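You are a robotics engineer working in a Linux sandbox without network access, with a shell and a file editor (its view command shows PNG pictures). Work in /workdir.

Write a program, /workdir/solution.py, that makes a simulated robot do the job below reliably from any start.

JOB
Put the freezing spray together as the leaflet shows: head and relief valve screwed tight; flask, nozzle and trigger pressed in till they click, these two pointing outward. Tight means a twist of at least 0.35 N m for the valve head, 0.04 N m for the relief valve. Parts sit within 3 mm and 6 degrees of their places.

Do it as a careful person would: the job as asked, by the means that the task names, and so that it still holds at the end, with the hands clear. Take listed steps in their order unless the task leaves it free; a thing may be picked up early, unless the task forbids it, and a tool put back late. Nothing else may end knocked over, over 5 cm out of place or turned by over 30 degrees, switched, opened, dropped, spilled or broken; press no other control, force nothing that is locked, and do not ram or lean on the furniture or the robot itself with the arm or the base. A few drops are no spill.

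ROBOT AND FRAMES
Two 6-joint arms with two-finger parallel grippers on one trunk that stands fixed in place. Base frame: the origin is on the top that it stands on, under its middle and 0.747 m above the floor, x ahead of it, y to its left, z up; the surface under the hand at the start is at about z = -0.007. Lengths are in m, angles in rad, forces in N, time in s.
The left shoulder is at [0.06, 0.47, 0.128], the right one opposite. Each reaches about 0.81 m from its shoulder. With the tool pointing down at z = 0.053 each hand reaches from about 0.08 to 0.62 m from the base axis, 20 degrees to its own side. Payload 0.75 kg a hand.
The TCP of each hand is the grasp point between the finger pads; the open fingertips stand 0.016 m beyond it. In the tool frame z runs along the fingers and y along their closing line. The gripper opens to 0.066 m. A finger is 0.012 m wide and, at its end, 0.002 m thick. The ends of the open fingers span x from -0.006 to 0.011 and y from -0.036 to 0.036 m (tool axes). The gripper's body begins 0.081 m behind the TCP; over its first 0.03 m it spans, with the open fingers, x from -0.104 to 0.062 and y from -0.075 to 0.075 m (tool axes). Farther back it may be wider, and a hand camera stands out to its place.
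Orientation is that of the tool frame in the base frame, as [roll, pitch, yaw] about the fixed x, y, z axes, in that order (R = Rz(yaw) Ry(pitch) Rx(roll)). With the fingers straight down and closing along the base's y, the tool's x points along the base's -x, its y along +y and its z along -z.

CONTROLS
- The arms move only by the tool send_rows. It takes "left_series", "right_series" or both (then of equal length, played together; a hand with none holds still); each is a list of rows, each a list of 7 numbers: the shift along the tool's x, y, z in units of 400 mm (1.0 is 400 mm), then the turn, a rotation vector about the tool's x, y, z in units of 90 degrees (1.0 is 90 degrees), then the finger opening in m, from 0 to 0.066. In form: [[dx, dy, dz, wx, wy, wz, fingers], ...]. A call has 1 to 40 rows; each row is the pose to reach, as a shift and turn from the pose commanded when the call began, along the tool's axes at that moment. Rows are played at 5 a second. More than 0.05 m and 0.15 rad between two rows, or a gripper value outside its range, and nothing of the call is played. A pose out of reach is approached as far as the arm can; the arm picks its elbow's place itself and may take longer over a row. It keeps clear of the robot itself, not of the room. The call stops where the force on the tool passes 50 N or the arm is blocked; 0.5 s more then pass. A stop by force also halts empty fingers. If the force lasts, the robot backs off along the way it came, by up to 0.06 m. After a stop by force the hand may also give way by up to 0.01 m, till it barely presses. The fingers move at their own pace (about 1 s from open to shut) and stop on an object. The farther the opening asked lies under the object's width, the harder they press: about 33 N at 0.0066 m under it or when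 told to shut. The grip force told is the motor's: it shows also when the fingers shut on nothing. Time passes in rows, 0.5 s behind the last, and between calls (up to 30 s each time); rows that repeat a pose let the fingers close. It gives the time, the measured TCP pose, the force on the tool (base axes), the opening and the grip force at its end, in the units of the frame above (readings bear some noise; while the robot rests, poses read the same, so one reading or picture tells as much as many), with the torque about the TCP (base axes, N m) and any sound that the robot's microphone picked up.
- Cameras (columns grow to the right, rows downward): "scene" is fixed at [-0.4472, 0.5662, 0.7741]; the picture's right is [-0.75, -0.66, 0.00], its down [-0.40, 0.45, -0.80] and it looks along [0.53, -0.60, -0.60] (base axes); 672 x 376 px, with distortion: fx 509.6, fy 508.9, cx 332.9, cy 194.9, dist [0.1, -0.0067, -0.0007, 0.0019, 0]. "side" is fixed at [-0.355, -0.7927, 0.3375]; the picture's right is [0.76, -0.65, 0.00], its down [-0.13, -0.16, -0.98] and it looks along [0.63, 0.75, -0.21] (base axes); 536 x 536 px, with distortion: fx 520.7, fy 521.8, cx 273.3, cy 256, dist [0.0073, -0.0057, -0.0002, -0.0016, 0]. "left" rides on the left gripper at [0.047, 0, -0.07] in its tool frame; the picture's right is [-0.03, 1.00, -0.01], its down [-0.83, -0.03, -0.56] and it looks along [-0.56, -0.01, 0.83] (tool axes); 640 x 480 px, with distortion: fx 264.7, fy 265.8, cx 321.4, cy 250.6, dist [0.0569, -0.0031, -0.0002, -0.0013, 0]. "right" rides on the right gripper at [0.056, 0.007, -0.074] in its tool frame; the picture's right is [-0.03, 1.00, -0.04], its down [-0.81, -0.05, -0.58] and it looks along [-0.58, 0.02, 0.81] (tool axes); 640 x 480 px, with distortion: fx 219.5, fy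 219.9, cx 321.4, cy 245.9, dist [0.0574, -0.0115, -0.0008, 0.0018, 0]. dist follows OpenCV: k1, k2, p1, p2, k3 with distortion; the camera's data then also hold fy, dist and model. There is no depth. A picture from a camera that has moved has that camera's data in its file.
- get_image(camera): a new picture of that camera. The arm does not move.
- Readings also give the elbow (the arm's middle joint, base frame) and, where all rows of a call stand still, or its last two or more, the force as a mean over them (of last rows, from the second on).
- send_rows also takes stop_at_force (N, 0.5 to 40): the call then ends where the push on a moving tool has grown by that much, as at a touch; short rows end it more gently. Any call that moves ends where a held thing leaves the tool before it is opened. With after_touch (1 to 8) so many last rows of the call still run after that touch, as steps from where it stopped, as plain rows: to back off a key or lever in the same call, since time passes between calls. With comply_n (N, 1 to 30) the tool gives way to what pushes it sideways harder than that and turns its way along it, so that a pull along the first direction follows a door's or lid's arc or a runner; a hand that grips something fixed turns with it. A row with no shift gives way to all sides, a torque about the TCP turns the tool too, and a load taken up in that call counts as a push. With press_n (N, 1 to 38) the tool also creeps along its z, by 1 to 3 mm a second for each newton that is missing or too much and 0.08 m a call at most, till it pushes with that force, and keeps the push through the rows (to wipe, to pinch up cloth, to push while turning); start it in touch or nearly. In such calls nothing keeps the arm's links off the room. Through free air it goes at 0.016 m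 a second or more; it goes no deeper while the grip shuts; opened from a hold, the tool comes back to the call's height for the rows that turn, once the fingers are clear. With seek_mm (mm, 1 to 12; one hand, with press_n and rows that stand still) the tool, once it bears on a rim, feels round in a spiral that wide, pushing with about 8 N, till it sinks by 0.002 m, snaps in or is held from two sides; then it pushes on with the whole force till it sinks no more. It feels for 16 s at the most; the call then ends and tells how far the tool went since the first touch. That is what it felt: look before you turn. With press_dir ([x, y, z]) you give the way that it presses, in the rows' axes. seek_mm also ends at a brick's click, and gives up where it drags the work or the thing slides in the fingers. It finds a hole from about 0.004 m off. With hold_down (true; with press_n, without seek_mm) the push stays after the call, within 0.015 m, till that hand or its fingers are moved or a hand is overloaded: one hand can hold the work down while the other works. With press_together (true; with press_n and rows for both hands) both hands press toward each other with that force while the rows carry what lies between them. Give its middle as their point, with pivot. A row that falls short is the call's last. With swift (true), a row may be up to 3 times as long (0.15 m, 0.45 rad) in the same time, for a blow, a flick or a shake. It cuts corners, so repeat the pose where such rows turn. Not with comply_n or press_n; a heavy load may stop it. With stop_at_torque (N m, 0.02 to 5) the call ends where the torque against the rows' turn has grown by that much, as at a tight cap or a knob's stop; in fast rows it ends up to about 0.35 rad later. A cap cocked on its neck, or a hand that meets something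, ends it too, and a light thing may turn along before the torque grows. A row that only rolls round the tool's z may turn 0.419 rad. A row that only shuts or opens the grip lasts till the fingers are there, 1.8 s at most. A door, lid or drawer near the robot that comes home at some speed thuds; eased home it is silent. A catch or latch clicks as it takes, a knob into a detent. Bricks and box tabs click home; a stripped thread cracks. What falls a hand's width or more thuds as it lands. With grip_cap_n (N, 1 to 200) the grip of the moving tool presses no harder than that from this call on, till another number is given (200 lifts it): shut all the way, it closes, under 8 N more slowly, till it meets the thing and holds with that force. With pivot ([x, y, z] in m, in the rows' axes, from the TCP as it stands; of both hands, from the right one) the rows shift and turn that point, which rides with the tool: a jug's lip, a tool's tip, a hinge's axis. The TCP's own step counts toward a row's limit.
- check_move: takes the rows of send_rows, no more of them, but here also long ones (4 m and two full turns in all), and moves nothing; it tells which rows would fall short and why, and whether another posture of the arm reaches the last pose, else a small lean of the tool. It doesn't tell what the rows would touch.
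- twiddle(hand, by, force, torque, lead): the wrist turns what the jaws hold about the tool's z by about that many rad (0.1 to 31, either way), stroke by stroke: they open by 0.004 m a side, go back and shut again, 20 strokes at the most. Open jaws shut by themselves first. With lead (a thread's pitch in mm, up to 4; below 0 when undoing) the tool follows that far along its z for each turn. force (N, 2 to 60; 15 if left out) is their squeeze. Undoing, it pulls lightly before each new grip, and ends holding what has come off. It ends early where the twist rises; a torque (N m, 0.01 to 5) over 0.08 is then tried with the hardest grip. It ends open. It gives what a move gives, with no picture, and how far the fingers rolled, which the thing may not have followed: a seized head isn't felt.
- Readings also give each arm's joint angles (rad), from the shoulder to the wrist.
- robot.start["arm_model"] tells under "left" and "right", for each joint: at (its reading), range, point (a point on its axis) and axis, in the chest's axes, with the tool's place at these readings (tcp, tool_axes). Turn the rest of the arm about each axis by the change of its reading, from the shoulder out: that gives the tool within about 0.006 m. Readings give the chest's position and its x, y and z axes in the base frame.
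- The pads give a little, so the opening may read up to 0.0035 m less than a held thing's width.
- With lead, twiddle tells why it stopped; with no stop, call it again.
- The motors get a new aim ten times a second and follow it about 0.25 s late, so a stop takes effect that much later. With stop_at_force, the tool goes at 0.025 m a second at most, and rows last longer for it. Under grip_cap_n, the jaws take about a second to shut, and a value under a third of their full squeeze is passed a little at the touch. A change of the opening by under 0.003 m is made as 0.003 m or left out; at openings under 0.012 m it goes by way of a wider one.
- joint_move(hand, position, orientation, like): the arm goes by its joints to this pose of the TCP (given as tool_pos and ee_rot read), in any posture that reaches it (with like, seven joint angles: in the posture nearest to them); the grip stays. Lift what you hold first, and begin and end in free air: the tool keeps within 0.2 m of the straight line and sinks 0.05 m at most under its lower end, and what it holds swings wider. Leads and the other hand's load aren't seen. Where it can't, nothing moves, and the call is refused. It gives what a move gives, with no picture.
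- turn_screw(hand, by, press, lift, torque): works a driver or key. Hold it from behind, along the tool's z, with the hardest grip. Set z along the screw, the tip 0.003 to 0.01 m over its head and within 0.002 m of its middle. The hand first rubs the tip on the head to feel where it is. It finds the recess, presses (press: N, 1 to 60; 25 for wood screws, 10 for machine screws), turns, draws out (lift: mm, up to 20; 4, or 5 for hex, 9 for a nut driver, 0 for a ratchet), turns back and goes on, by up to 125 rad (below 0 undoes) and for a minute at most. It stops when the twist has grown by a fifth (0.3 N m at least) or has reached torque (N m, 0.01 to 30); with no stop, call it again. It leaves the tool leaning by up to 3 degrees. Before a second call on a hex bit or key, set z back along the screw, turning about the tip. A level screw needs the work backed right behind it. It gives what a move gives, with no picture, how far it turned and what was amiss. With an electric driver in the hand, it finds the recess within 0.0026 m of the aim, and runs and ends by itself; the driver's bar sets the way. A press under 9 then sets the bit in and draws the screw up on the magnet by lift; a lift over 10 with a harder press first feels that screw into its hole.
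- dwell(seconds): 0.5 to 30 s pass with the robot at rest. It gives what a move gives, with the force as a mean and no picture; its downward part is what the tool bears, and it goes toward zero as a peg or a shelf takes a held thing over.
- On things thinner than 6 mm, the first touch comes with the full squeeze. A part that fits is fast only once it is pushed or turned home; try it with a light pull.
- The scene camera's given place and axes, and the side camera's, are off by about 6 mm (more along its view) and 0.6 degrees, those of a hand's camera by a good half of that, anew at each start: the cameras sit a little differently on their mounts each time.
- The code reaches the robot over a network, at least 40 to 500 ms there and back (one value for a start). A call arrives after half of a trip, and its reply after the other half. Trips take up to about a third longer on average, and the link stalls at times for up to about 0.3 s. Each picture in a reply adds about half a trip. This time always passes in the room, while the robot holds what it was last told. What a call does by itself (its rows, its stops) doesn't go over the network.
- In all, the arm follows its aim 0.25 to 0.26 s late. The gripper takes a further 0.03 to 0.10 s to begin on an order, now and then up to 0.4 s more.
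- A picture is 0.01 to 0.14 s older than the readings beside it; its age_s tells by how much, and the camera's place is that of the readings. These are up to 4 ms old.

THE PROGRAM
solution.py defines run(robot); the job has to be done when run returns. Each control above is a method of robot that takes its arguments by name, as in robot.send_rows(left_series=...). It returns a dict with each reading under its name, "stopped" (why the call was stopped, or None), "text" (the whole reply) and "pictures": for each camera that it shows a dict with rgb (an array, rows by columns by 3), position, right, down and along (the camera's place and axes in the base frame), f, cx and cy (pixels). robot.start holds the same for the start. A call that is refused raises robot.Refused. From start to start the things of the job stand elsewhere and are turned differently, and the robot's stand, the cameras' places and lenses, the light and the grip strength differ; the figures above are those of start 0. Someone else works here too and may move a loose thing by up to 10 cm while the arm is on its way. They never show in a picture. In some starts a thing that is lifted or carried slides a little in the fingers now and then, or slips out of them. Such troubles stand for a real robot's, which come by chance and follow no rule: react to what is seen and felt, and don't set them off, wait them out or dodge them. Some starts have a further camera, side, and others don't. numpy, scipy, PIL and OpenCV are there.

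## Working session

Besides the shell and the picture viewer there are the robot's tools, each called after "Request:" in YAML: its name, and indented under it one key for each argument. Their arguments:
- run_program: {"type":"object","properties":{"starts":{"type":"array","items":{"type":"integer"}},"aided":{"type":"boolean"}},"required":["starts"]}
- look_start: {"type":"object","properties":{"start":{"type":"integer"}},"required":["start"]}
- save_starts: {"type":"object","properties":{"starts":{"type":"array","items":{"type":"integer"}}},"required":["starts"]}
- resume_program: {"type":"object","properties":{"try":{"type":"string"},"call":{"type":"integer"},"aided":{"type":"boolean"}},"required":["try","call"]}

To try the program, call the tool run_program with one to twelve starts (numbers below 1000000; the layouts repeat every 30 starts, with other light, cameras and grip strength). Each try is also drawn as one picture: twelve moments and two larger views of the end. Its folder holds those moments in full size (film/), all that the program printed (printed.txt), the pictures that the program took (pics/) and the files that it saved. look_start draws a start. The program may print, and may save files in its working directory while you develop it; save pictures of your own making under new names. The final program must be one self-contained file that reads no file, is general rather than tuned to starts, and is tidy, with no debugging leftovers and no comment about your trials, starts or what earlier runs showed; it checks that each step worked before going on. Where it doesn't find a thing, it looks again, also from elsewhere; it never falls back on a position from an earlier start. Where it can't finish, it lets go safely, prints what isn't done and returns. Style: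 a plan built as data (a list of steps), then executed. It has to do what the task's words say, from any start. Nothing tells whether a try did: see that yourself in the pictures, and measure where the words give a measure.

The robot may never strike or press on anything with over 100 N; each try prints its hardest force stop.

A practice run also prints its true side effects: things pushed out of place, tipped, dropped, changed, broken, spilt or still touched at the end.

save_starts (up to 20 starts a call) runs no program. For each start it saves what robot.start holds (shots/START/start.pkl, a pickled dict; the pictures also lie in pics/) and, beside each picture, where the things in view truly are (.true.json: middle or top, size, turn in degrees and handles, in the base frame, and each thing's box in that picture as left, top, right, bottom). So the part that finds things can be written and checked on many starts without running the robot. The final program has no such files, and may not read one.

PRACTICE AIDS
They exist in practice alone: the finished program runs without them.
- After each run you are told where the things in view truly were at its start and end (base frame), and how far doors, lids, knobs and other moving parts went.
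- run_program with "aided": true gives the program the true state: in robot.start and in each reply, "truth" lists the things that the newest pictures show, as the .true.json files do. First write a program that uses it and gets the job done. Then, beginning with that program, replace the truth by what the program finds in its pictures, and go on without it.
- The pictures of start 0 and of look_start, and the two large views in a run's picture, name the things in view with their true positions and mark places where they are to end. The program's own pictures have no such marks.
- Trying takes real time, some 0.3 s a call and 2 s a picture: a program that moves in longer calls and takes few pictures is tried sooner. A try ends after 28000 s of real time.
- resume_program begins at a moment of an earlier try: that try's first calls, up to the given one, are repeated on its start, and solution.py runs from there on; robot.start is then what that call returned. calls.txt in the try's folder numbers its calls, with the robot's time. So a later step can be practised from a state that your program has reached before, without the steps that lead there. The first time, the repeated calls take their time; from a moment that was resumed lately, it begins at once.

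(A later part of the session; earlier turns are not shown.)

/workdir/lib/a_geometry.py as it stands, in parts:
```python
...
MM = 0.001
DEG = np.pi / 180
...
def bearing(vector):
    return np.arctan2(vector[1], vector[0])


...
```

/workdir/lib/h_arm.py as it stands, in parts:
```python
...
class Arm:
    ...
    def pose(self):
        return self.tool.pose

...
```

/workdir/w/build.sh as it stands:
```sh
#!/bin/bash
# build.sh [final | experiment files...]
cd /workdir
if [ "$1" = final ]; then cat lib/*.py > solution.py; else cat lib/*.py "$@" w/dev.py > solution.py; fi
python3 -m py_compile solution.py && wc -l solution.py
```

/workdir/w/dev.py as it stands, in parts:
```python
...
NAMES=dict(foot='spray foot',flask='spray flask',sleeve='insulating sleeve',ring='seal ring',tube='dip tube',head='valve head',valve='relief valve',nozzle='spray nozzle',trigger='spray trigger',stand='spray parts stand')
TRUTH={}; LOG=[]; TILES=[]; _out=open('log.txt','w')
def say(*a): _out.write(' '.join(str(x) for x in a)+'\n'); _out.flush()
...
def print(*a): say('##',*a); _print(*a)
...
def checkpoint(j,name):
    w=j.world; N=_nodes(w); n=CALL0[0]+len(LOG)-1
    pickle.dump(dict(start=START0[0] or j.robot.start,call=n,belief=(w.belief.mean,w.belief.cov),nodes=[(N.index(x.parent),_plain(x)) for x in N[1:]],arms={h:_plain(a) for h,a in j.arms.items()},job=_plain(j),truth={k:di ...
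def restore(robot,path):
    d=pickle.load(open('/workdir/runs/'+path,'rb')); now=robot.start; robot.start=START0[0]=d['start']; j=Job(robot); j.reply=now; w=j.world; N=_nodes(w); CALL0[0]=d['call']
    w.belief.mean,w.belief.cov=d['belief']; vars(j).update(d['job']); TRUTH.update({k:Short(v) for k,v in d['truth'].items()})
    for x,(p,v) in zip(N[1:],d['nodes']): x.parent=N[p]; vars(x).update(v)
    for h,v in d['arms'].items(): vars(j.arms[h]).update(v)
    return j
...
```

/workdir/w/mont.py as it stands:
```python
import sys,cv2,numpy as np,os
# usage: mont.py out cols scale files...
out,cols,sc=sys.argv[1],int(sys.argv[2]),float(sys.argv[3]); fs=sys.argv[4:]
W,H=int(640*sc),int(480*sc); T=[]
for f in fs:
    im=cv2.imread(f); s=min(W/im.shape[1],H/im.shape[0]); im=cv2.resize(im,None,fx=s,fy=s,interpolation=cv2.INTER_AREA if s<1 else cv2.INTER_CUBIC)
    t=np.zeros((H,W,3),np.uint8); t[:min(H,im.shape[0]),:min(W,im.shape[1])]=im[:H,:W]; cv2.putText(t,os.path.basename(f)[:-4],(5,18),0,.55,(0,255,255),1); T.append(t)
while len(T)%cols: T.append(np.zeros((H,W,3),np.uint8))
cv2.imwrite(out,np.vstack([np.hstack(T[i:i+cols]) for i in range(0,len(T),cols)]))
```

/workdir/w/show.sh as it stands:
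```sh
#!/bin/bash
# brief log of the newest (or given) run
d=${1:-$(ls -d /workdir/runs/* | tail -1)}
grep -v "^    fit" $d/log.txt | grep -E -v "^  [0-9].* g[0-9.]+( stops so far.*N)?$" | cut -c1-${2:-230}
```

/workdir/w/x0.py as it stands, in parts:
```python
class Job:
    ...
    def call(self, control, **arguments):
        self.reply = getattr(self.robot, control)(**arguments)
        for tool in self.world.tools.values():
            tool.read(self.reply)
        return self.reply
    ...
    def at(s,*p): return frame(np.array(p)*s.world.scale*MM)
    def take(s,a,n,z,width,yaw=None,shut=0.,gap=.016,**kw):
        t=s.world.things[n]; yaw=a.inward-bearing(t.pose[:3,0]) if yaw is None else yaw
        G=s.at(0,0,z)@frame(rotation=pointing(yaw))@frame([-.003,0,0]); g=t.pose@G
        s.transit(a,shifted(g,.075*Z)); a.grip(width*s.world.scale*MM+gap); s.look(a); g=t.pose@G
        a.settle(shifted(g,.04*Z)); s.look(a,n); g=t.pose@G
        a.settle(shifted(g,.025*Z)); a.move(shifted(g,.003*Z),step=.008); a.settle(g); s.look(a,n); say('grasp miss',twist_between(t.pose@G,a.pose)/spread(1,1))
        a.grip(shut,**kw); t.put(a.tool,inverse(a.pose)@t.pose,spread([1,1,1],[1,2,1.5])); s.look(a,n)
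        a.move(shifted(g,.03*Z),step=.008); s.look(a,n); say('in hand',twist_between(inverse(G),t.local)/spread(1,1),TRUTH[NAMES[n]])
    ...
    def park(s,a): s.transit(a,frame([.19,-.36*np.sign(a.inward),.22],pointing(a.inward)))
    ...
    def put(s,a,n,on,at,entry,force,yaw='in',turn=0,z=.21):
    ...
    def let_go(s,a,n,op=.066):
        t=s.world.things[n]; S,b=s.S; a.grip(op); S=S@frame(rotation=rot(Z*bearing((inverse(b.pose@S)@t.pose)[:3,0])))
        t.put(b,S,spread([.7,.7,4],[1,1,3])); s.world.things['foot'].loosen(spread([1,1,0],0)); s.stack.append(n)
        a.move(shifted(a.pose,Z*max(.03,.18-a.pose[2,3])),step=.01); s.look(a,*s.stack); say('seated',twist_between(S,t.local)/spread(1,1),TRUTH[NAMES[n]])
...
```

```bash
cd /workdir && awk '/^  170 /,0' runs/013_start0/log.txt | cut -c1-220 | head -110; ls runs/013_start0/pics | tail -30
```

```text
  170 t206.8  {right: 2, grip_cap_n: 5} [ 108.4 -151.7   22.5] F [0.2, 4.1, -0.2] T [-0.07, 0.08, 0.02] op44.8 g0.1
  171 t207.6  {right: 1, grip_cap_n: 5} [ 108.2 -152.    22.5] F [1.6, 7.7, 1.2] T [-0.38, 0.13, 0.13] op38.0 g6.8
    fit 172r ring sup0.29 seen0.83 len431 m2.2 [ 0.6 -0.   0.8  2.   3.6  0. ]
  173 t210.2  {right: 6} [ 109.8 -152.7   51.7] F [-0.1, 1.2, -6.3] T [0.07, -0.06, -0.03] op15.6 g0.2
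    fit 174r ring sup0.06 seen0.68 len364 m0.3 [ 0.1  0.1 -0.2  0.1 -0.1  0. ]
in hand [ 1.7 -0.2 -0.4 -0.7 -0.3  0.3] <ring [0.105, -0.142, 0.04] yNone tNone z0.043>
  175 t215.4  {right: 21} [114.6 -55.1 153. ] F [0.1, 2.8, 6.8] T [-0.39, 0.08, 0.08] op0.4 g30.7
    fit 176r foot sup0.76 seen0.39 len287 m1.0 [-0.7 -1.   0.9 -0.1 -0.1 -0. ]
    fit 176r flask sup0.62 seen0.14 len69 m0.5 [-0.   0.  -0.5  0.1 -0.   0. ]
    fit 176r sleeve sup0.48 seen0.41 len146 m0.7 [-0.  -0.  -0.5 -0.1 -0.2  0.1]
    fit 176r ring sup0.05 seen0.64 len343 m0.3 [-0.3 -0.2  0.   0.1 -0.  -0. ]
  177 t217.5  {right: 5} [141.1 -15.7 146.1] F [-5.1, -18.1, -6.1] T [0.4, -0.04, -0.02] op0.4 g31.8
  178 t218.5  {right: 2} [142.3 -16.3 146.3] F [3.6, 19.3, 2.3] T [-0.17, 0.02, 0.07] op0.4 g31.9
    fit 179r foot sup0.73 seen0.45 len367 m1.1 [-0.1 -0.8  0.4 -0.   0.   0. ]
    fit 179r flask sup0.47 seen0.29 len181 m1.3 [ 0.   0.1 -1.1  0.3 -0.1 -0. ]
    fit 179r sleeve sup0.79 seen0.37 len132 m1.2 [-0.1 -0.  -1.8  0.  -0.2  0.1]
    fit 179r ring sup0.08 seen0.65 len344 m0.6 [-0.2 -0.3 -0.5 -0.2 -0.  -0. ]
  180 t220.0  {right: 2} [141.2 -16.2 143.9] F [-3.9, -18.0, -6.0] T [0.35, -0.14, -0.02] op0.4 g31.4
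  181 t221.0  {right: 2} [142.3 -17.  144.8] F [-0.2, -4.9, -7.5] T [0.43, 0.01, 0.02] op0.4 g31.6
  182 t222.3  {right: 3} [142.7 -15.4 141.2] F [3.3, 21.5, 3.5] T [-0.43, 0.06, 0.01] op0.4 g31.3
sink ring 0 [ 3.3 21.5  3.5] [ 0.7  1.6 21.4] [ 0.1 -0.3 -0. ]
  183 t223.5  {right: 3} [142.4 -15.8 140.7] F [2.9, 17.5, 3.8] T [-0.3, -0.04, -0.01] op0.4 g31.1
sink ring 0 [ 2.9 17.5  3.8] [ 0.4  1.3 21. ] [ 0.5 -0.3  0. ]
  184 t224.7  {right: 3} [142.4 -15.6 140.1] F [-1.4, -3.2, 6.0] T [0.1, -0.09, 0.02] op0.4 g31.1
sink ring 3 [-1.4 -3.2  6. ] [ 0.4  1.5 20.4] [ 0.4 -0.1 -0. ]
    fit 185r foot sup0.75 seen0.43 len363 m0.8 [ 0.   0.3  0.2 -0.  -0.  -0. ]
    fit 185r flask sup0.39 seen0.26 len170 m1.1 [-0.  -0.1  0.2  0.2 -0.2 -0.1]
    fit 185r sleeve sup0.85 seen0.37 len138 m1.1 [-0.   0.2 -1.2 -0.  -0.1  0. ]
    fit 185r ring sup0.06 seen0.61 len350 m4.6 [ 0.8 -4.4 -1.2  1.9  0.1  0. ]
<ring [0.136, -0.008, 0.131] yNone tNone z0.137> <flask [0.134, -0.01, 0.065] y-135.0 t0 z[0.001, 0.128]>
  186 t226.2  {right: 2} [142.4 -15.7 140. ] F [0.0, -3.0, -1.7] T [-0.04, 0.08, 0.05] op0.4 g31.4
  187 t227.2  {right: 2} [142.3 -15.7 140.2] F [-2.5, -13.4, -9.6] T [0.41, 0.01, 0.02] op12.0 g0.0
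  188 t228.0  {right: 1} [142.3 -15.7 140.2] F [-2.6, -14.2, -8.6] T [0.37, 0.01, 0.0] op12.0 g0.1
  189 t230.1  {right: 7} [142.4 -17.2 173.2] F [0.1, 2.0, -14.1] T [0.37, -0.15, -0.03] op16.4 g0.1
    fit 190r foot sup0.29 seen0.45 len324 m0.7 [-0.7  0.2  0.3 -0.   0.   0. ]
    fit 190r flask sup0.29 seen0.59 len272 m2.1 [ 2.1  0.2  0.1 -0.   0.2  0.1]
    fit 190r sleeve sup0.42 seen0.45 len160 m1.2 [ 1.3 -0.4  0.   0.  -0.1 -0. ]
    fit 190r ring sup0.30 seen0.53 len224 m3.4 [-2.2  3.6  6.4 -0.3 -0.3 -0.1]
seated [0. 0. 0. 0. 0. 0.] <ring [0.134, -0.01, 0.162] yNone tNone z0.164>
CHECKPOINT ring 190
  191 t233.9  {right: 11} [ 174.5 -184.   186.6] F [3.9, 9.8, -0.4] T [-0.14, 0.24, -0.02] op16.4 g0.1
  192 t234.9  {right: 2} [ 174.3 -184.   186.4] F [3.3, 7.7, 1.3] T [-0.4, 0.23, 0.04] op16.4 g0.3
  193 t235.8  {right: 1} [ 174.3 -184.   186.4] F [4.3, 6.5, 2.1] T [-0.37, 0.25, 0.05] op16.4 g0.1
    fit 194r foot sup0.22 seen0.25 len99 m1.6 [ 2.5 -0.7 -0.  -0.  -0.1 -0.1]
    fit 194r sleeve sup0.00 seen0.28 len68 m0.0 [0. 0. 0. 0. 0. 0.]
    fit 194r flask sup0.08 seen0.18 len47 m0.1 [ 0.1 -0.1 -0.1 -0.   0.  -0. ]
    fit 194r stand sup0.16 seen0.67 len776 m1.6 [ 0.8  1.3  0.1  0.2 -0.1  0.1]
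    fit 194r ring sup0.02 seen0.16 len30 m0.1 [ 0.1  0.   0.2  0.  -0.  -0. ]
    fit 194r valve sup0.00 seen1.00 len64 m0.0 [0. 0. 0. 0. 0. 0.]
    fit 194r tube sup0.03 seen0.82 len192 m0.1 [ 0.1 -0.  -0.   0.   0.  -0. ]
    fit 194r nozzle sup0.00 seen0.48 len133 m0.0 [0. 0. 0. 0. 0. 0.]
    fit 194r trigger sup0.00 seen0.10 len24 m0.0 [0. 0. 0. 0. 0. 0.]
  195 t238.0  {right: 4} [ 176.3 -183.9  159.9] F [2.5, 8.1, 11.1] T [-0.42, 0.13, 0.0] op16.4 g0.0
  196 t239.0  {right: 2} [ 176.3 -184.4  160. ] F [-1.2, -4.7, 2.1] T [0.61, -0.01, -0.1] op16.4 g0.1
  197 t240.1  {right: 2} [ 176.3 -185.1  160. ] F [-2.3, -4.0, 3.8] T [0.47, -0.11, -0.1] op16.4 g0.1
  198 t241.1  {right: 2} [ 176.3 -185.1  160. ] F [-1.0, -3.8, 3.6] T [0.4, -0.1, -0.08] op16.4 g0.0
  199 t242.1  {right: 2} [ 176.1 -186.   160.3] F [-2.3, -6.2, 1.5] T [0.61, -0.15, -0.02] op16.4 g0.0
  200 t243.2  {right: 2} [ 176.  -186.   160.3] F [0.6, -4.9, 7.6] T [0.1, 0.12, -0.02] op16.4 g0.0
  201 t244.2  {right: 2} [ 176.2 -185.5  160.2] F [-0.7, -6.7, 5.9] T [0.06, 0.1, 0.02] op16.4 g0.1
  202 t245.2  {right: 2} [ 176.2 -184.7  159.6] F [7.9, 12.7, 11.6] T [-0.33, 0.03, -0.02] op16.4 g0.0
  203 t246.3  {right: 2} [ 176.2 -184.7  159.6] F [-0.5, -3.9, 8.8] T [0.48, -0.26, 0.06] op16.4 g0.1
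    fit 204r tube sup0.12 seen0.77 len220 m1.5 [ 1.2  0.5  0.1 -0.1  0.1  0.1]
  205 t247.8  {right: 3} [ 180.7 -177.7  156. ] F [8.7, 16.2, 37.5] T [-0.33, 0.37, 0.0] op16.0 g0.1
  206 t248.8  {right: 2} [ 180.8 -177.6  155.8] F [10.6, 18.5, 38.5] T [-0.37, 0.22, -0.02] op16.0 g0.0
  207 t250.0  {right: 2} [ 181.  -177.2  155.7] F [2.7, 3.4, 5.2] T [-0.39, 0.42, 0.08] op16.0 g0.0 stops so far: 1, the hardest at 50 N stopped in row 2 (right hand): the force on the tool passed its limit at 50 N (the 
Traceback (most recent call last):
  File "solution.py", line 1047, in run
    try: _run(Spy(robot))
         ~~~~^^^^^^^^^^^^
  File "solution.py", line 980, in run
    j.take(B,'tube',114,13,grip_cap_n=200); j.put(B,'tube','flask',(0,0,34.3),93,0,z=.255); j.let_go(B,'tube',.03); j.park(B)
    ~~~~~~^^^^^^^^^^^^^^^^^^^^^^^^^^^^^^^^
  File "solution.py", line 944, in take
    a.settle(shifted(g,.025*Z)); a.move(shifted(g,.003*Z),step=.008); a.settle(g); s.look(a,n); say('grasp miss',twist_between(t.pose@G,a.pose)/spread(1,1))
    ~~~~~~~~^^^^^^^^^^^^^^^^^^^
  File "solution.py", line 894, in settle
    self.send([self.aim_for(joints, change)] * 2)
    ~~~~~~~~~^^^^^^^^^^^^^^^^^^^^^^^^^^^^^^^^^^^^
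  File "solution.py", line 850, in send
    raise Setback(reply["stopped"])
<run_path>.Setback: stopped in row 2 (right hand): the force on the tool passed its limit at 50 N (the readings are from after the stop); the commanded pose is now the measured one

## CRASH (reply["stopped"])
<run_path>.Setback: stopped in row 2 (right hand): the force on the tool passed its limit at 50 N (the readings are from after the stop); the commanded pose is now the measured one

## 208 calls, 382 s, cpu 10 s
131_left.json
131_left.png
135_left.json
135_left.png
176_left.json
176_left.png
182_left.json
182_left.png
188_right.json
188_right.png
193_right.json
193_right.png
199_right.json
199_right.png
202_right.json
202_right.png
204_right.json
204_right.png
207_right.json
207_right.png
210_right.json
210_right.png
216_right.json
216_right.png
222_right.json
222_right.png
226_right.json
226_right.png
237_right.json
237_right.png
```

View /workdir/start0/pics/000_scene.png

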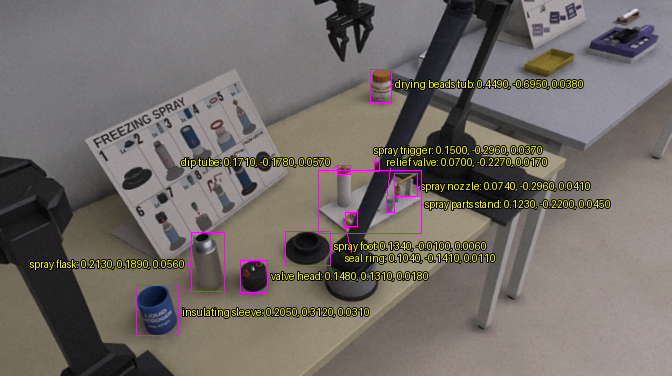

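```bash
cd /workdir && P=runs/013_start0/pics; python3 w/mont.py w/a.png 3 0.7 $P/199_right.png $P/202_right.png $P/204_right.png $P/207_right.png $P/216_right.png $P/222_right.png
```

```text
(no output)
```

View /workdir/w/a.png

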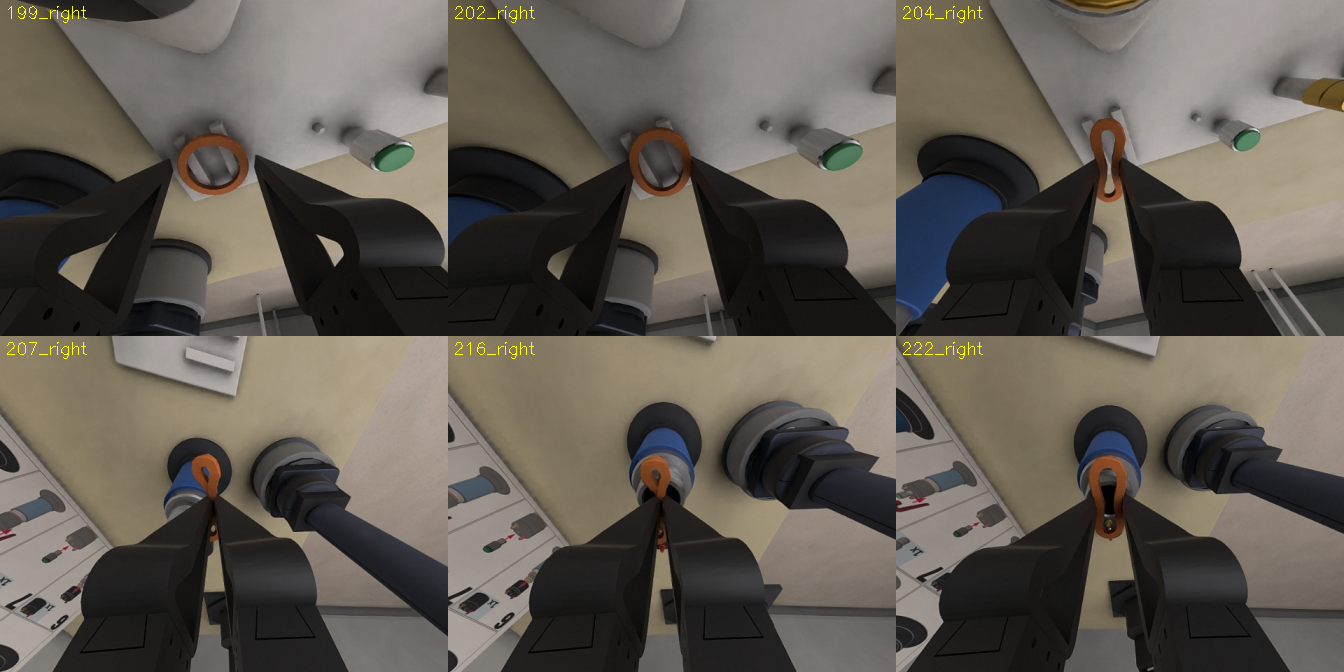

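```bash
cd /workdir && cat > w/x1.py <<'E'
def run(robot):
    j=restore(robot,'013_start0/ck_sleeve.pkl'); A,B=j.arms['left'],j.arms['right']; w=j.world
    sy=bearing(w.things['stand'].pose[:3,1])-bearing(w.things['ring'].pose[:3,0]); say('ring yaw',sy/DEG, bearing(w.things['stand'].pose[:3,0])/DEG)
    j.take(B,'ring',14,46.6,yaw=150*DEG,shut=(46.6*w.scale-3)*MM,gap=.012); j.put(B,'ring','flask',(0,0,128),1,0); j.S=j.at(0,0,105),w.things['flask']; j.let_go(B,'ring'); checkpoint(j,'ring')
    j.take(B,'tube',114,13); j.put(B,'tube','flask',(0,0,34.3),93,0,z=.255); j.let_go(B,'tube',.03); j.park(B)
    j.take(A,'head',30,52); j.put(A,'head','flask',(0,0,109),18,0); checkpoint(j,'head')
E
w/build.sh w/x0.py w/x1.py; grep -n "" runs/013_start0/calls.txt | sed -n 150,160p
```

```text
1053 solution.py
150:150 179.6 s send_rows
151:151 180.6 s send_rows
152:152 181.4 s send_rows
153:153 184.5 s send_rows
154:154 184.6 s get_image
155:155 188.8 s send_rows
156:156 193.2 s send_rows
157:157 194.3 s send_rows
158:158 195.1 s send_rows
159:159 195.2 s get_image
160:160 197.2 s send_rows
```

Request:
resume_program:
  try: "013_start0"
  call: 155
  aided: true

```text
start 0: the program ran to its end; ended at 372 s after 162 calls; force stops 0; side effects: w cryo head is still touched; picture: runs/014_start0/film.png
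truly, at the start (base frame, m): spray foot middle [0.134, -0.01, 0.006], turned -97.0 degrees; insulating sleeve middle [0.205, 0.312, 0.031], turned -121.0 degrees; seal ring middle [0.104, -0.141, 0.011]; dip tube middle [0.171, -0.178, 0.057], turned -103.0 degrees; spray flask middle [0.213, 0.189, 0.056], turned -133.0 degrees; valve head middle [0.148, 0.131, 0.018], turned -88.0 degrees; relief valve middle [0.07, -0.227, 0.017], turned -145.0 degrees; spray nozzle middle [0.074, -0.296, 0.041], turned -100.0 degrees; spray trigger middle [0.15, -0.296, 0.037], turned 80.0 degrees; drying beads tub middle [0.449, -0.695, 0.038], turned -134.0 degrees; spray parts stand middle [0.123, -0.22, 0.045], turned -100.0 degrees
truly, at the end (base frame, m): spray foot middle [0.126, -0.014, 0.016], turned -91.0 degrees; insulating sleeve middle [0.121, -0.022, 0.065], turned -116.0 degrees; seal ring middle [0.115, -0.031, 0.116]; dip tube middle [0.117, -0.03, 0.096], turned -95.0 degrees; spray flask middle [0.12, -0.024, 0.073], turned -130.0 degrees; valve head middle [0.132, -0.007, 0.161], turned -91.0 degrees; relief valve middle [0.07, -0.227, 0.017], turned -145.0 degrees; spray nozzle middle [0.074, -0.296, 0.041], turned -100.0 degrees; spray trigger middle [0.15, -0.297, 0.037], turned 80.0 degrees; spray parts stand middle [0.123, -0.221, 0.045], turned -100.0 degrees; leaflet middle [0.443, 0.026, 0.123], turned -84.0 degrees
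163 calls, 243 s, cpu 7 s
```

```bash
cd /workdir && w/show.sh; awk '/^in hand/{n++} n==3' runs/014_start0/log.txt | cut -c1-200 | head -70
```

```text
ring yaw -9.812713974056129 -99.81271309811879
grasp miss [ 0.1 -0.1 -0.8 -0.6 -0.   0. ]
in hand [-0.9 -0.1  0.  -0.7 -2.9 -0.1] <ring [0.103, -0.143, 0.033] yNone tNone z0.039>
sink ring 0 [2.  7.6 6. ] [-0.8  0.5  3.2] [0.1 0.1 0. ]
sink ring 0 [-0.1  2.4  6.2] [-0.2  0.6  0.6] [-0.1 -0.1  0.1]
sink ring 0 [ 1.2  7.8 -0.2] [ 0.3  0.1 -1.3] [-0.1 -0.1  0.1]
sink ring 0 [0.4 5.7 3.7] [ 0.   0.6 -1.7] [ 0.1 -0.   0.1]
<ring [0.134, -0.009, 0.123] yNone tNone z0.127> <flask [0.134, -0.01, 0.065] y-135.0 t0 z[0.001, 0.128]>
seated [-0.4 -0.   3.1  0.4  0.1 -0. ] <ring [0.135, -0.009, 0.108] yNone tNone z0.11>
CHECKPOINT ring 209
grasp miss [ 0.4  0.3  0.2 -0.3  0.2  0.1]
in hand [-0.5  0.  -0.   0.  -0.4  0.1] <tube [0.171, -0.18, 0.085] y-103.0 t0 z[0.033, 0.137]>
sink tube 0 [ 4.5 26.6  9.9] [ 1.  -1.  88.6] [-0.7 -0.  -0.2]
sink tube 0 [ 4.7 26.7  9.1] [ 0.9 -0.3 81.5] [-0.3 -0.  -0.1]
sink tube 0 [ 5.2 25.2  7.9] [ 1.  -0.2 67.4] [-0.4 -0.  -0.2]
sink tube 0 [ 5.1 23.7  6.1] [ 0.8 -0.7 54.1] [-0.4 -0.  -0.1]
sink tube 0 [ 3.9 23.7  5.7] [ 0.9 -0.2 40.6] [-0.4 -0.1 -0.2]
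sink tube 0 [ 5.1 23.4  5. ] [ 0.8 -0.6 26.2] [-0.3 -0.1 -0.1]
sink tube 0 [ 5.5 22.   3.1] [-0.2 -1.6 10.8] [-0.4 -0.1  0. ]
sink tube 0 [ 3.2 17.   2.6] [-0.4 -0.9  5.7] [-0.2 -0.1 -0.1]
sink tube 0 [0.2 3.4 6.2] [-0.2 -0.3  2.6] [-0.   0.1 -0.1]
sink tube 0 [0.9 5.  8.3] [-0.2 -0.   0.6] [ 0.1  0.  -0.1]
sink tube 0 [ 2.  12.9 16.5] [0.1 0.3 0.3] [ 0.2 -0.1 -0. ]
sink tube 3 [ 0.5  7.2 14.8] [0.1 0.3 0.3] [ 0.2 -0.1 -0. ]
<tube [0.134, -0.01, 0.088] y-103.0 t0 z[0.036, 0.141]> <flask [0.134, -0.01, 0.065] y-135.0 t0 z[0.001, 0.128]>
seated [-0.1 -0.2 -0.3 -0.2 -0.1  0. ] <tube [0.134, -0.01, 0.088] y-103.0 t0 z[0.036, 0.141]>
grasp miss [ 0.4 -0.4  0.8  0.5 -0.3  0. ]
in hand [ 0.3 -0.   0.8  0.1 -0.5  0.2] <head [0.15, 0.131, 0.045] y-88.0 t1 z[0.021, 0.07]>
sink head 0 [  4.1 -18.4  12.6] [-2.4  0.  26. ] [-0.5 -0.  -0.3]
sink head 3 [-0.5 15.   8.8] [-1.1 -0.4 25.9] [-0.4 -0.2 -0.1]
<head [0.134, -0.007, 0.161] y-91.0 t19 z[0.129, 0.193]> <flask [0.121, -0.024, 0.073] y-130.0 t12 z[0.005, 0.141]>
CHECKPOINT head 317
## 163 calls, 243 s, cpu 7 s
in hand [ 0.3 -0.   0.8  0.1 -0.5  0.2] <head [0.15, 0.131, 0.045] y-88.0 t1 z[0.021, 0.07]>
  138 t347.3  {left: 13} [167.7  25.5 172.7] F [0.0, 1.6, 2.6] T [0.12, 0.05, 0.04] op50.0 g32.8
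    fit 139l foot sup0.80 seen0.25 len219 m0.3 [ 0.2  0.1 -0.2  0.  -0.  -0. ]
    fit 139l flask sup0.00 seen0.01 len7 m0.0 [0. 0. 0. 0. 0. 0.]
    fit 139l sleeve sup0.57 seen0.16 len59 m0.3 [ 0.  -0.  -0.1  0.   0.1  0. ]
    fit 139l ring sup0.00 seen0.02 len9 m0.0 [0. 0. 0. 0. 0. 0.]
    fit 139l head sup0.79 seen1.00 len1017 m0.3 [ 0.   0.  -0.  -0.  -0.1 -0. ]
  140 t349.3  {left: 5} [140.6 -14.1 171.8] F [-1.1, 22.4, -2.5] T [-0.35, -0.17, 0.02] op50.0 g32.7
  141 t350.3  {left: 2} [140.5 -13.6 171.7] F [-1.3, 16.5, 0.6] T [-0.26, 0.06, 0.03] op50.0 g32.8
  142 t351.4  {left: 2} [140.4 -14.  171.7] F [5.4, -17.3, 16.0] T [0.44, 0.07, -0.04] op50.0 g33.1
  143 t352.4  {left: 2} [140.4 -13.  171.4] F [5.7, -16.7, 17.3] T [0.42, 0.12, 0.0] op50.0 g33.1
  144 t353.4  {left: 2} [138.9 -11.5 171.2] F [0.3, 17.8, 5.8] T [-0.35, -0.07, -0.05] op50.0 g32.6
  145 t354.4  {left: 2} [138.9 -11.5 171. ] F [0.5, 17.7, 7.8] T [-0.09, 0.14, -0.06] op50.0 g32.9
  146 t355.5  {left: 2} [137.7 -11.9 170.9] F [1.8, 12.7, 10.0] T [0.03, 0.13, -0.07] op50.0 g32.4
  147 t356.5  {left: 2} [137.3 -11.9 170.9] F [2.1, 10.4, 11.0] T [0.16, 0.1, -0.07] op50.0 g32.8
  148 t357.5  {left: 2} [137.3 -12.1 170.8] F [4.6, -1.6, 15.1] T [0.41, 0.1, -0.03] op50.0 g32.8
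    fit 149l foot sup0.35 seen0.41 len380 m2.8 [-1.2 -1.5  0.2 -0.1  0.2  0. ]
    fit 149l flask sup0.00 seen0.04 len26 m2.1 [ 0.2 -0.2 -0.  -0.2 -0.1 -5.8]
    fit 149l sleeve sup0.18 seen0.45 len201 m0.3 [ 0.  -0.  -0.1 -0.1 -0.1 -0. ]
    fit 149l ring sup0.00 seen0.20 len115 m0.0 [0. 0. 0. 0. 0. 0.]
    fit 149l head sup0.63 seen1.00 len1019 m1.7 [-0.  -0.1  0.2 -0.2  0.1 -0.1]
  150 t359.3  {left: 3} [136.4 -12.1 166.8] F [5.2, -13.1, 23.1] T [0.37, 0.22, -0.04] op50.4 g32.7
  151 t360.3  {left: 2} [135.7 -12.5 166.7] F [-0.3, 19.2, 6.2] T [-0.39, 0.03, -0.07] op50.0 g32.5
  152 t361.4  {left: 2} [135.5 -12.6 166.7] F [1.4, 10.5, 9.6] T [-0.19, 0.02, -0.06] op50.0 g33.1
  153 t362.5  {left: 2} [134.9 -11.2 166.4] F [0.8, 18.1, 5.7] T [-0.36, 0.22, -0.04] op50.0 g32.7
  154 t363.5  {left: 2} [135.1 -12.6 166.4] F [-0.8, 20.4, 7.2] T [-0.15, 0.14, 0.02] op50.0 g32.6
  155 t364.5  {left: 2} [135.4 -12.5 166.4] F [1.3, 6.5, 11.0] T [-0.2, 0.31, -0.02] op50.0 g32.3
  156 t365.6  {left: 2} [135.2 -12.6 166.4] F [-0.3, 20.5, 6.2] T [-0.3, 0.34, -0.05] op50.0 g32.2
  157 t366.6  {left: 2} [135.  -12.6 166.3] F [2.0, 1.4, 14.6] T [0.13, 0.34, -0.04] op50.0 g32.8
  158 t367.6  {left: 2} [134.9 -12.6 166.3] F [3.0, 2.6, 15.7] T [0.09, 0.38, -0.11] op50.0 g32.8
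  159 t368.9  {left: 3} [133.6 -11.8 166.2] F [4.1, -18.4, 12.6] T [0.39, 0.06, -0.02] op50.0 g32.5
sink head 0 [  4.1 -18.4  12.6] [-2.4  0.  26. ] [-0.5 -0.  -0.3]
  160 t370.1  {left: 3} [134.7 -12.3 166.1] F [-0.5, 15.0, 8.8] T [-0.2, 0.27, -0.05] op50.0 g33.0
sink head 3 [-0.5 15.   8.8] [-1.1 -0.4 25.9] [-0.4 -0.2 -0.1]
    fit 161l foot sup0.25 seen0.42 len400 m1.8 [-1.3  0.1 -0.5  0.   0.1  0. ]
    fit 161l flask sup0.00 seen0.05 len27 m0.0 [0. 0. 0. 0. 0. 0.]
    fit 161l sleeve sup0.12 seen0.47 len221 m0.6 [-0.2  0.3  0.  -0.1 -0.   0. ]
    fit 161l ring sup0.00 seen0.19 len117 m0.0 [0. 0. 0. 0. 0. 0.]
    fit 161l head sup0.16 seen1.00 len1026 m1.7 [ 0.   0.2  0.6  0.1 -0.  -0. ]
<head [0.134, -0.007, 0.161] y-91.0 t19 z[0.129, 0.193]> <flask [0.121, -0.024, 0.073] y-130.0 t12 z[0.005, 0.141]>
  162 t371.6  {left: 2} [133.5 -12.2 166.1] F [1.9, 4.7, 4.8] T [-0.39, 0.21, -0.06] op50.0 g32.6
CHECKPOINT head 317
## 163 calls, 243 s, cpu 7 s
```

View /workdir/runs/014_start0/film.png

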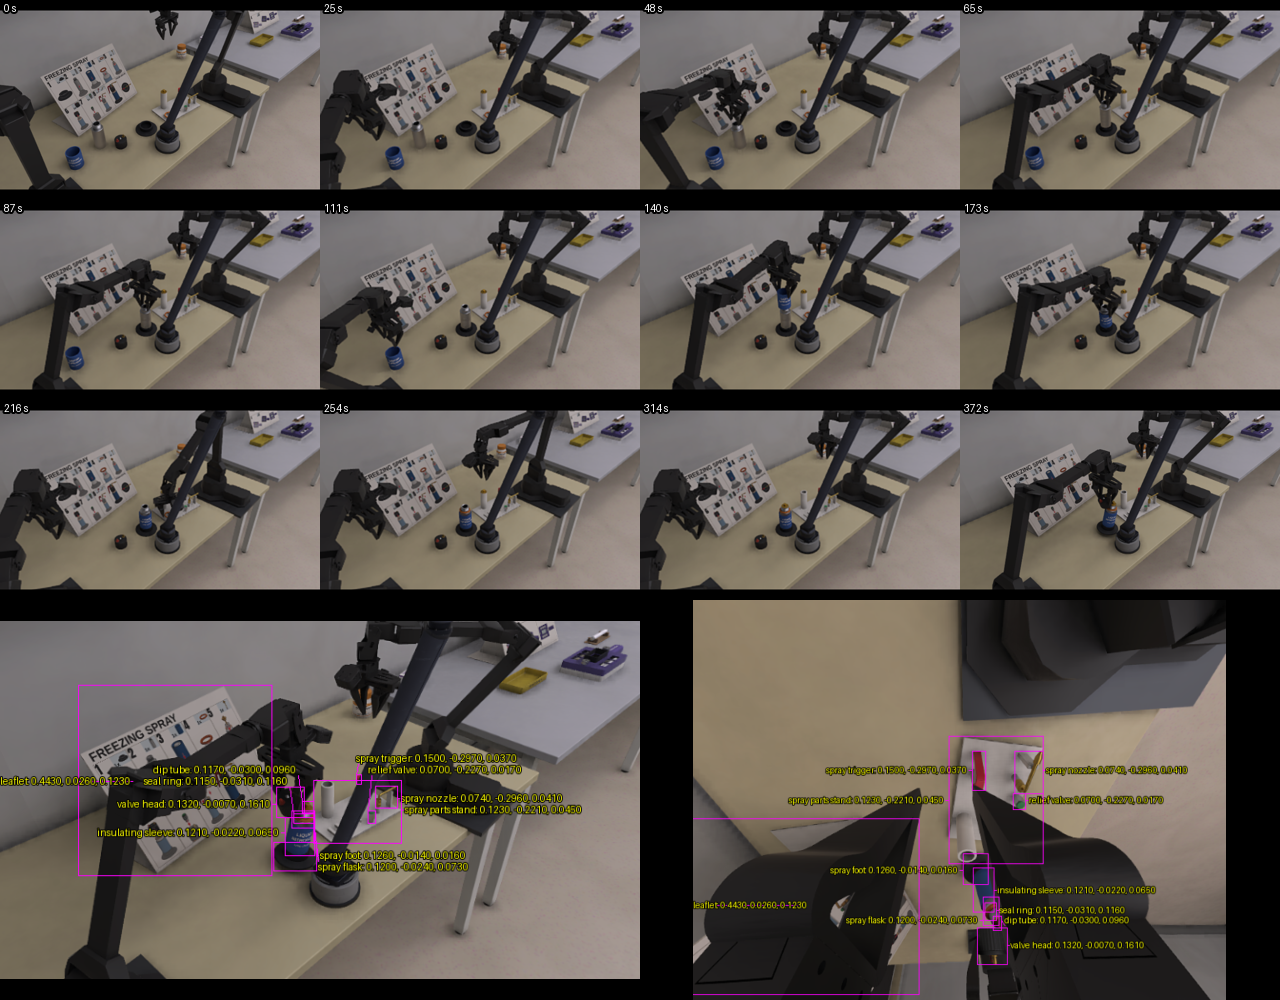

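```bash
cd /workdir
cat > w/x1.py <<'E'
def run(robot):
    j=restore(robot,'014_start0/ck_ring.pkl'); A,B=j.arms['left'],j.arms['right']; w=j.world
    j.take(B,'tube',114,13); j.put(B,'tube','flask',(0,0,34.3),93,0,z=.255); j.let_go(B,'tube',.03); j.park(B); checkpoint(j,'tube')
    j.take(A,'head',30,52); j.put(A,'head','flask',(0,0,109),32,0); checkpoint(j,'head')
    for i in range(3):
        j.call('twiddle',hand='left',by=3.,force=15,lead=2.); say(j.reply['text']); robot.get_image(camera='scene'); say([TRUTH[NAMES[n]] for n in 'foot flask sleeve head'.split()])
E
w/build.sh w/x0.py w/x1.py; head -3 runs/014_start0/calls.txt;  tail -3 runs/014_start0/calls.txt
```

```text
1053 solution.py
1 1.0 s joint_move
2 6.9 s send_rows
3 7.7 s joint_move
315 370.1 s send_rows
316 370.2 s get_image
317 371.6 s send_rows
```

Request:
resume_program:
  try: "014_start0"
  call: 209
  aided: true

```text
start 0: the program ran to its end; ended at 480 s after 134 calls; force stops 0; side effects: none; picture: runs/015_start0/film.png
truly, at the start (base frame, m): spray foot middle [0.134, -0.01, 0.006], turned -97.0 degrees; insulating sleeve middle [0.205, 0.312, 0.031], turned -121.0 degrees; seal ring middle [0.104, -0.141, 0.011]; dip tube middle [0.171, -0.178, 0.057], turned -103.0 degrees; spray flask middle [0.213, 0.189, 0.056], turned -133.0 degrees; valve head middle [0.148, 0.131, 0.018], turned -88.0 degrees; relief valve middle [0.07, -0.227, 0.017], turned -145.0 degrees; spray nozzle middle [0.074, -0.296, 0.041], turned -100.0 degrees; spray trigger middle [0.15, -0.296, 0.037], turned 80.0 degrees; drying beads tub middle [0.449, -0.695, 0.038], turned -134.0 degrees; spray parts stand middle [0.123, -0.22, 0.045], turned -100.0 degrees
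truly, at the end (base frame, m): spray foot middle [0.136, -0.017, 0.006], turned 152.0 degrees; insulating sleeve middle [0.136, -0.017, 0.056], turned 127.0 degrees; seal ring middle [0.137, -0.018, 0.108]; dip tube middle [0.135, -0.017, 0.088], turned 146.0 degrees; spray flask middle [0.136, -0.017, 0.065], turned 114.0 degrees; valve head middle [0.136, -0.017, 0.141], turned 120.0 degrees; relief valve middle [0.07, -0.227, 0.017], turned -145.0 degrees; spray nozzle middle [0.074, -0.296, 0.041], turned -100.0 degrees; spray trigger middle [0.15, -0.297, 0.037], turned 80.0 degrees; spray parts stand middle [0.123, -0.221, 0.045], turned -100.0 degrees; leaflet middle [0.443, 0.026, 0.123], turned -84.0 degrees
135 calls, 223 s, cpu 5 s
```

```bash
cd /workdir && w/show.sh | awk '/CHECKPOINT tube/,0' | grep -v -E "^(right|chest|time|left_(el|joint|ee))" | cut -c1-420
```

```text
CHECKPOINT tube 274
grasp miss [-0.5 -0.5  0.   0.5  0.5 -0.2]
in hand [ 0.3  0.1 -0.  -0.3 -0.5  0.1] <head [0.147, 0.131, 0.045] y-88.0 t0 z[0.021, 0.07]>
sink head 0 [  3.3 -25.2   4.9] [ 1.5 -1.3 31.7] [-0.1 -0.  -0. ]
sink head 0 [  3.8 -25.8   5.4] [ 1.1 -0.9 27.6] [ 0. -0. -0.]
sink head 0 [  4.3 -25.3   5.4] [ 1.  -1.7 25.1] [-0.2 -0.  -0. ]
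sink head 0 [  4.2 -22.4   6.1] [ 0.6 -1.4 17.8] [-0.3 -0.1 -0. ]
sink head 0 [-1.2 -2.6  7.8] [ 0.2 -0.9 11.5] [-0.3  0.1 -0. ]
sink head 0 [ 0.6 -3.   7. ] [ 0.2 -0.9 11.4] [-0.3  0.1 -0. ]
sink head 3 [ 0.8 -0.6  7.7] [-0.4 -1.2  7.8] [ 0.1 -0.1 -0.1]
sink head 0 [  3.  -20.7   6.7] [ 0.  -1.5  7.8] [-0.2 -0.1  0.1]
sink head 3 [ 0.8 -5.1 -2.2] [ 0.4 -1.1  7.7] [-0.4 -0.1 -0. ]
<head [0.135, -0.01, 0.141] y-88.0 t0 z[0.117, 0.166]> <flask [0.135, -0.01, 0.065] y-136.0 t0 z[0.001, 0.128]>
CHECKPOINT head 337
  129 t444.5 twiddlel {by: 3.0, force: 15, lead: 2.0} [133.8 -13.6 157.8] F [-0.1, 2.6, -3.9] T [-0.37, -0.06, 0.01] op64.4 g0.1 stopped: the force on the tool changed by as much as was asked; the commanded pose is now the measure
left_tool_pos: [0.1338, -0.0136, 0.1578]
left_ft_force: [-0.1, 2.6, -3.9]
left_wrist_torque: [-0.37, -0.06, 0.01]
left_opening: 0.0644
left_gripper_force: 0.1
stopped: the force on the tool changed by as much as was asked; the commanded pose is now the measured one
fingers rolled: 2.67
strokes: 4
[<foot [0.136, -0.016, 0.006] y152.0 t0 z[-0.007, 0.019]>, <flask [0.136, -0.016, 0.065] y114.0 t0 z[0.001, 0.128]>, <sleeve [0.136, -0.017, 0.056] y127.0 t0 z[0.019, 0.094]>, <head [0.136, -0.016, 0.141] y120.0 t0 z[0.117, 0.166]
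  131 t474.9 twiddlel {by: 3.0, force: 15, lead: 2.0} [133.6 -11.  205.1] F [-2.8, 17.9, -10.1] T [-0.43, -0.02, 0.0] op65.2 g0.0 stopped: the force on the tool changed by as much as was asked; the commanded pose is now the measur
left_tool_pos: [0.1336, -0.011, 0.2051]
left_ft_force: [-2.8, 17.9, -10.1]
left_wrist_torque: [-0.43, -0.02, 0.0]
left_opening: 0.0652
left_gripper_force: 0.0
stopped: the force on the tool changed by as much as was asked; the commanded pose is now the measured one
fingers rolled: 0.0
strokes: 0
[<foot [0.136, -0.017, 0.006] y152.0 t0 z[-0.007, 0.019]>, <flask [0.136, -0.017, 0.065] y114.0 t0 z[0.001, 0.128]>, <sleeve [0.136, -0.017, 0.056] y127.0 t0 z[0.019, 0.094]>, <head [0.136, -0.017, 0.141] y120.0 t0 z[0.117, 0.166]
  133 t480.2 twiddlel {by: 3.0, force: 15, lead: 2.0} [133.8 -11.1 204.5] F [-2.8, 18.9, -9.6] T [-0.43, 0.07, -0.02] op0.0 g19.4 fingers rolled: 0.0 strokes: 0 stopped: the jaws are shut, and hold nothing
left_tool_pos: [0.1338, -0.0111, 0.2045]
left_ft_force: [-2.8, 18.9, -9.6]
left_mean force: [-2.42, 18.47, -10.04]
left_wrist_torque: [-0.43, 0.07, -0.02]
left_opening: 0.0
left_gripper_force: 19.4
fingers rolled: 0.0
strokes: 0
stopped: the jaws are shut, and hold nothing
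[<foot [0.136, -0.017, 0.006] y152.0 t0 z[-0.007, 0.019]>, <flask [0.136, -0.017, 0.065] y114.0 t0 z[0.001, 0.128]>, <sleeve [0.136, -0.017, 0.056] y127.0 t0 z[0.019, 0.094]>, <head [0.136, -0.017, 0.141] y120.0 t0 z[0.117, 0.166]
## 135 calls, 223 s, cpu 5 s
```

```bash
cd /workdir && cat w/ld.py | head -30; python3 -c "
import pickle,numpy as np
s=pickle.load(open('shots/0/start.pkl','rb'))
for h in ('left','right'):
  for k,v in s['arm_model'][h].items(): print(h,k,v)
"; grep -h "twiddle" runs/015_start0/log.txt | cut -c1-600
```

```text
import glob,pickle,sys,os,time
PIXEL_SHIFT=float(os.environ.get('PS',0))
for _f in sorted(glob.glob('/workdir/lib/*.py')): exec(compile(open(_f).read(),_f,'exec'))
np.set_printoptions(precision=2,suppress=True,linewidth=200)
def tool(r,h): return frame(r[h+'_tool_pos'],Rotation.from_euler('xyz',r[h+'_ee_rot']).as_matrix())
def canvas(pic,s=2): return cv2.resize((255*(pic.rgb[...,::-1]/255)**.7).astype(np.uint8),None,fx=s,fy=s,interpolation=cv2.INTER_CUBIC)
def dots(im,px,col=(0,255,255),s=2):
    for u in px: cv2.circle(im,tuple(int(v) for v in np.round(((u+.5)*s-.5)*8)),5,col,-1,cv2.LINE_AA,3)
NAMES=dict(foot='spray foot',flask='spray flask',sleeve='insulating sleeve',ring='seal ring',tube='dip tube',head='valve head',valve='relief valve',nozzle='spray nozzle',trigger='spray trigger',stand='spray parts stand')
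def tpose(T,n,k):
    t=T[NAMES[n]]; R=rot(Z*(t.get('yaw',0)+(180 if n=='trigger' else 0))*DEG)
    z=t['foot_top_z'][0] if 'foot_top_z' in t else t['top_z']-.0045*k
    return frame(np.r_[t['centre'][:2],z+(.05*k if n=='trigger' else 0)]+R@X*k*dict(nozzle=-.0285,trigger=-.0155).get(n,0),R)
def tile(fit,label='',S=240):
    o=fit.outline()
    if o is None: return np.zeros((S,S,3),np.uint8)
    lo,hi=o.pixels.min(0),o.pixels.max(0); c=(lo+hi)/2; s=S*.8/(hi-lo).max()
    im=cv2.warpAffine((255*(fit.picture.rgb[...,::-1]/255)**.8).astype(np.uint8),np.array([[s,0,S/2-s*c[0]],[0,s,S/2-s*c[1]]]),(S,S),flags=cv2.INTER_CUBIC)
    for u in o.pixels: cv2.circle(im,tuple(int(v) for v in ((u-c)*s+S/2)*8),6,(255,255,0),-1,cv2.LINE_AA,3)
    im=im[::-1,::-1].copy(); cv2.putText(im,f'{label} {fit.support:.2f} s{fit.seen:.1f}',(2,12),0,.42,(0,0,0),3); cv2.putText(im,f'{label} {fit.support:.2f} s{fit.seen:.1f}',(2,12),0,.42,(0,255,255),1); return im
def sheet(tl,cols=8,out='/workdir/w/a.png'):
    tl=list(tl)
    while len(tl)%cols: tl.append(0*tl[0])
    cv2.imwrite(out,np.vstack([np.hstack(tl[i:i+cols]) for i in range(0,len(tl),cols)]))
left at [0.00035, -0.06667, 0.0, 1.56102, -0.00279, 1.65981, -0.00349]
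left range [[-3.05433, 3.05433], [-1.81514, 1.22173], [0.0, 0.0], [0.03491, 3.10669], [-3.05433, 3.05433], [-1.8326, 2.19911], [-3.05433, 3.05433]]
left point [[0.06, 0.47, -0.048], [0.06, 0.47, 0.0], [0.06, 0.47, 0.0], [0.0994, 0.47, 0.3033], [0.2988, 0.4699, 0.3186], [0.3985, 0.4699, 0.3263], [0.3972, 0.4702, 0.2215]]
left axis [[0.0, 0.0, -1.0], [0.0003, 1.0, 0.0], [0.0, 0.0, 0.0], [0.0003, 1.0, 0.0], [-0.9971, 0.0003, -0.0764], [0.0001, 1.0, 0.0027], [0.0126, -0.0027, 0.9999]]
left slides [False, False, False, False, False, False, False]
left tcp [0.3961, 0.4704, 0.1265]
left tool_axes [[-0.9999, 0.0027, 0.0118], [0.0028, 1.0, 0.0027], [-0.0118, 0.0027, -0.9999]]
right at [0.14277, -0.17994, 0.0, 1.66923, -0.00052, 1.66155, 0.14172]
right range [[-3.05433, 3.05433], [-1.81514, 1.22173], [0.0, 0.0], [0.03491, 3.10669], [-3.05433, 3.05433], [-1.8326, 2.19911], [-3.05433, 3.05433]]
right point [[0.06, -0.47, -0.048], [0.06, -0.47, 0.0], [0.06, -0.47, 0.0], [0.0648, -0.4693, 0.3058], [0.2621, -0.441, 0.3222], [0.3608, -0.4268, 0.3303], [0.3598, -0.427, 0.2256]]
right axis [[0.0, 0.0, 1.0], [-0.1422, 0.9898, 0.0], [0.0, 0.0, 0.0], [-0.1422, 0.9898, 0.0], [0.9865, 0.1417, 0.0815], [-0.1422, 0.9898, -0.0006], [-0.009, -0.0019, -1.0]]
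right slides [False, False, False, False, False, False, False]
right tcp [0.3591, -0.4272, 0.1306]
right tool_axes [[-1.0, 0.0, 0.0082], [0.0, 1.0, -0.0019], [-0.0082, -0.0019, -1.0]]
  129 t444.5 twiddlel {by: 3.0, force: 15, lead: 2.0} [133.8 -13.6 157.8] F [-0.1, 2.6, -3.9] T [-0.37, -0.06, 0.01] op64.4 g0.1 stopped: the force on the tool changed by as much as was asked; the commanded pose is now the measured one fingers rolled: 2.67 strokes: 4
  131 t474.9 twiddlel {by: 3.0, force: 15, lead: 2.0} [133.6 -11.  205.1] F [-2.8, 17.9, -10.1] T [-0.43, -0.02, 0.0] op65.2 g0.0 stopped: the force on the tool changed by as much as was asked; the commanded pose is now the measured one fingers rolled: 0.0 strokes: 0
  133 t480.2 twiddlel {by: 3.0, force: 15, lead: 2.0} [133.8 -11.1 204.5] F [-2.8, 18.9, -9.6] T [-0.43, 0.07, -0.02] op0.0 g19.4 fingers rolled: 0.0 strokes: 0 stopped: the jaws are shut, and hold nothing
```

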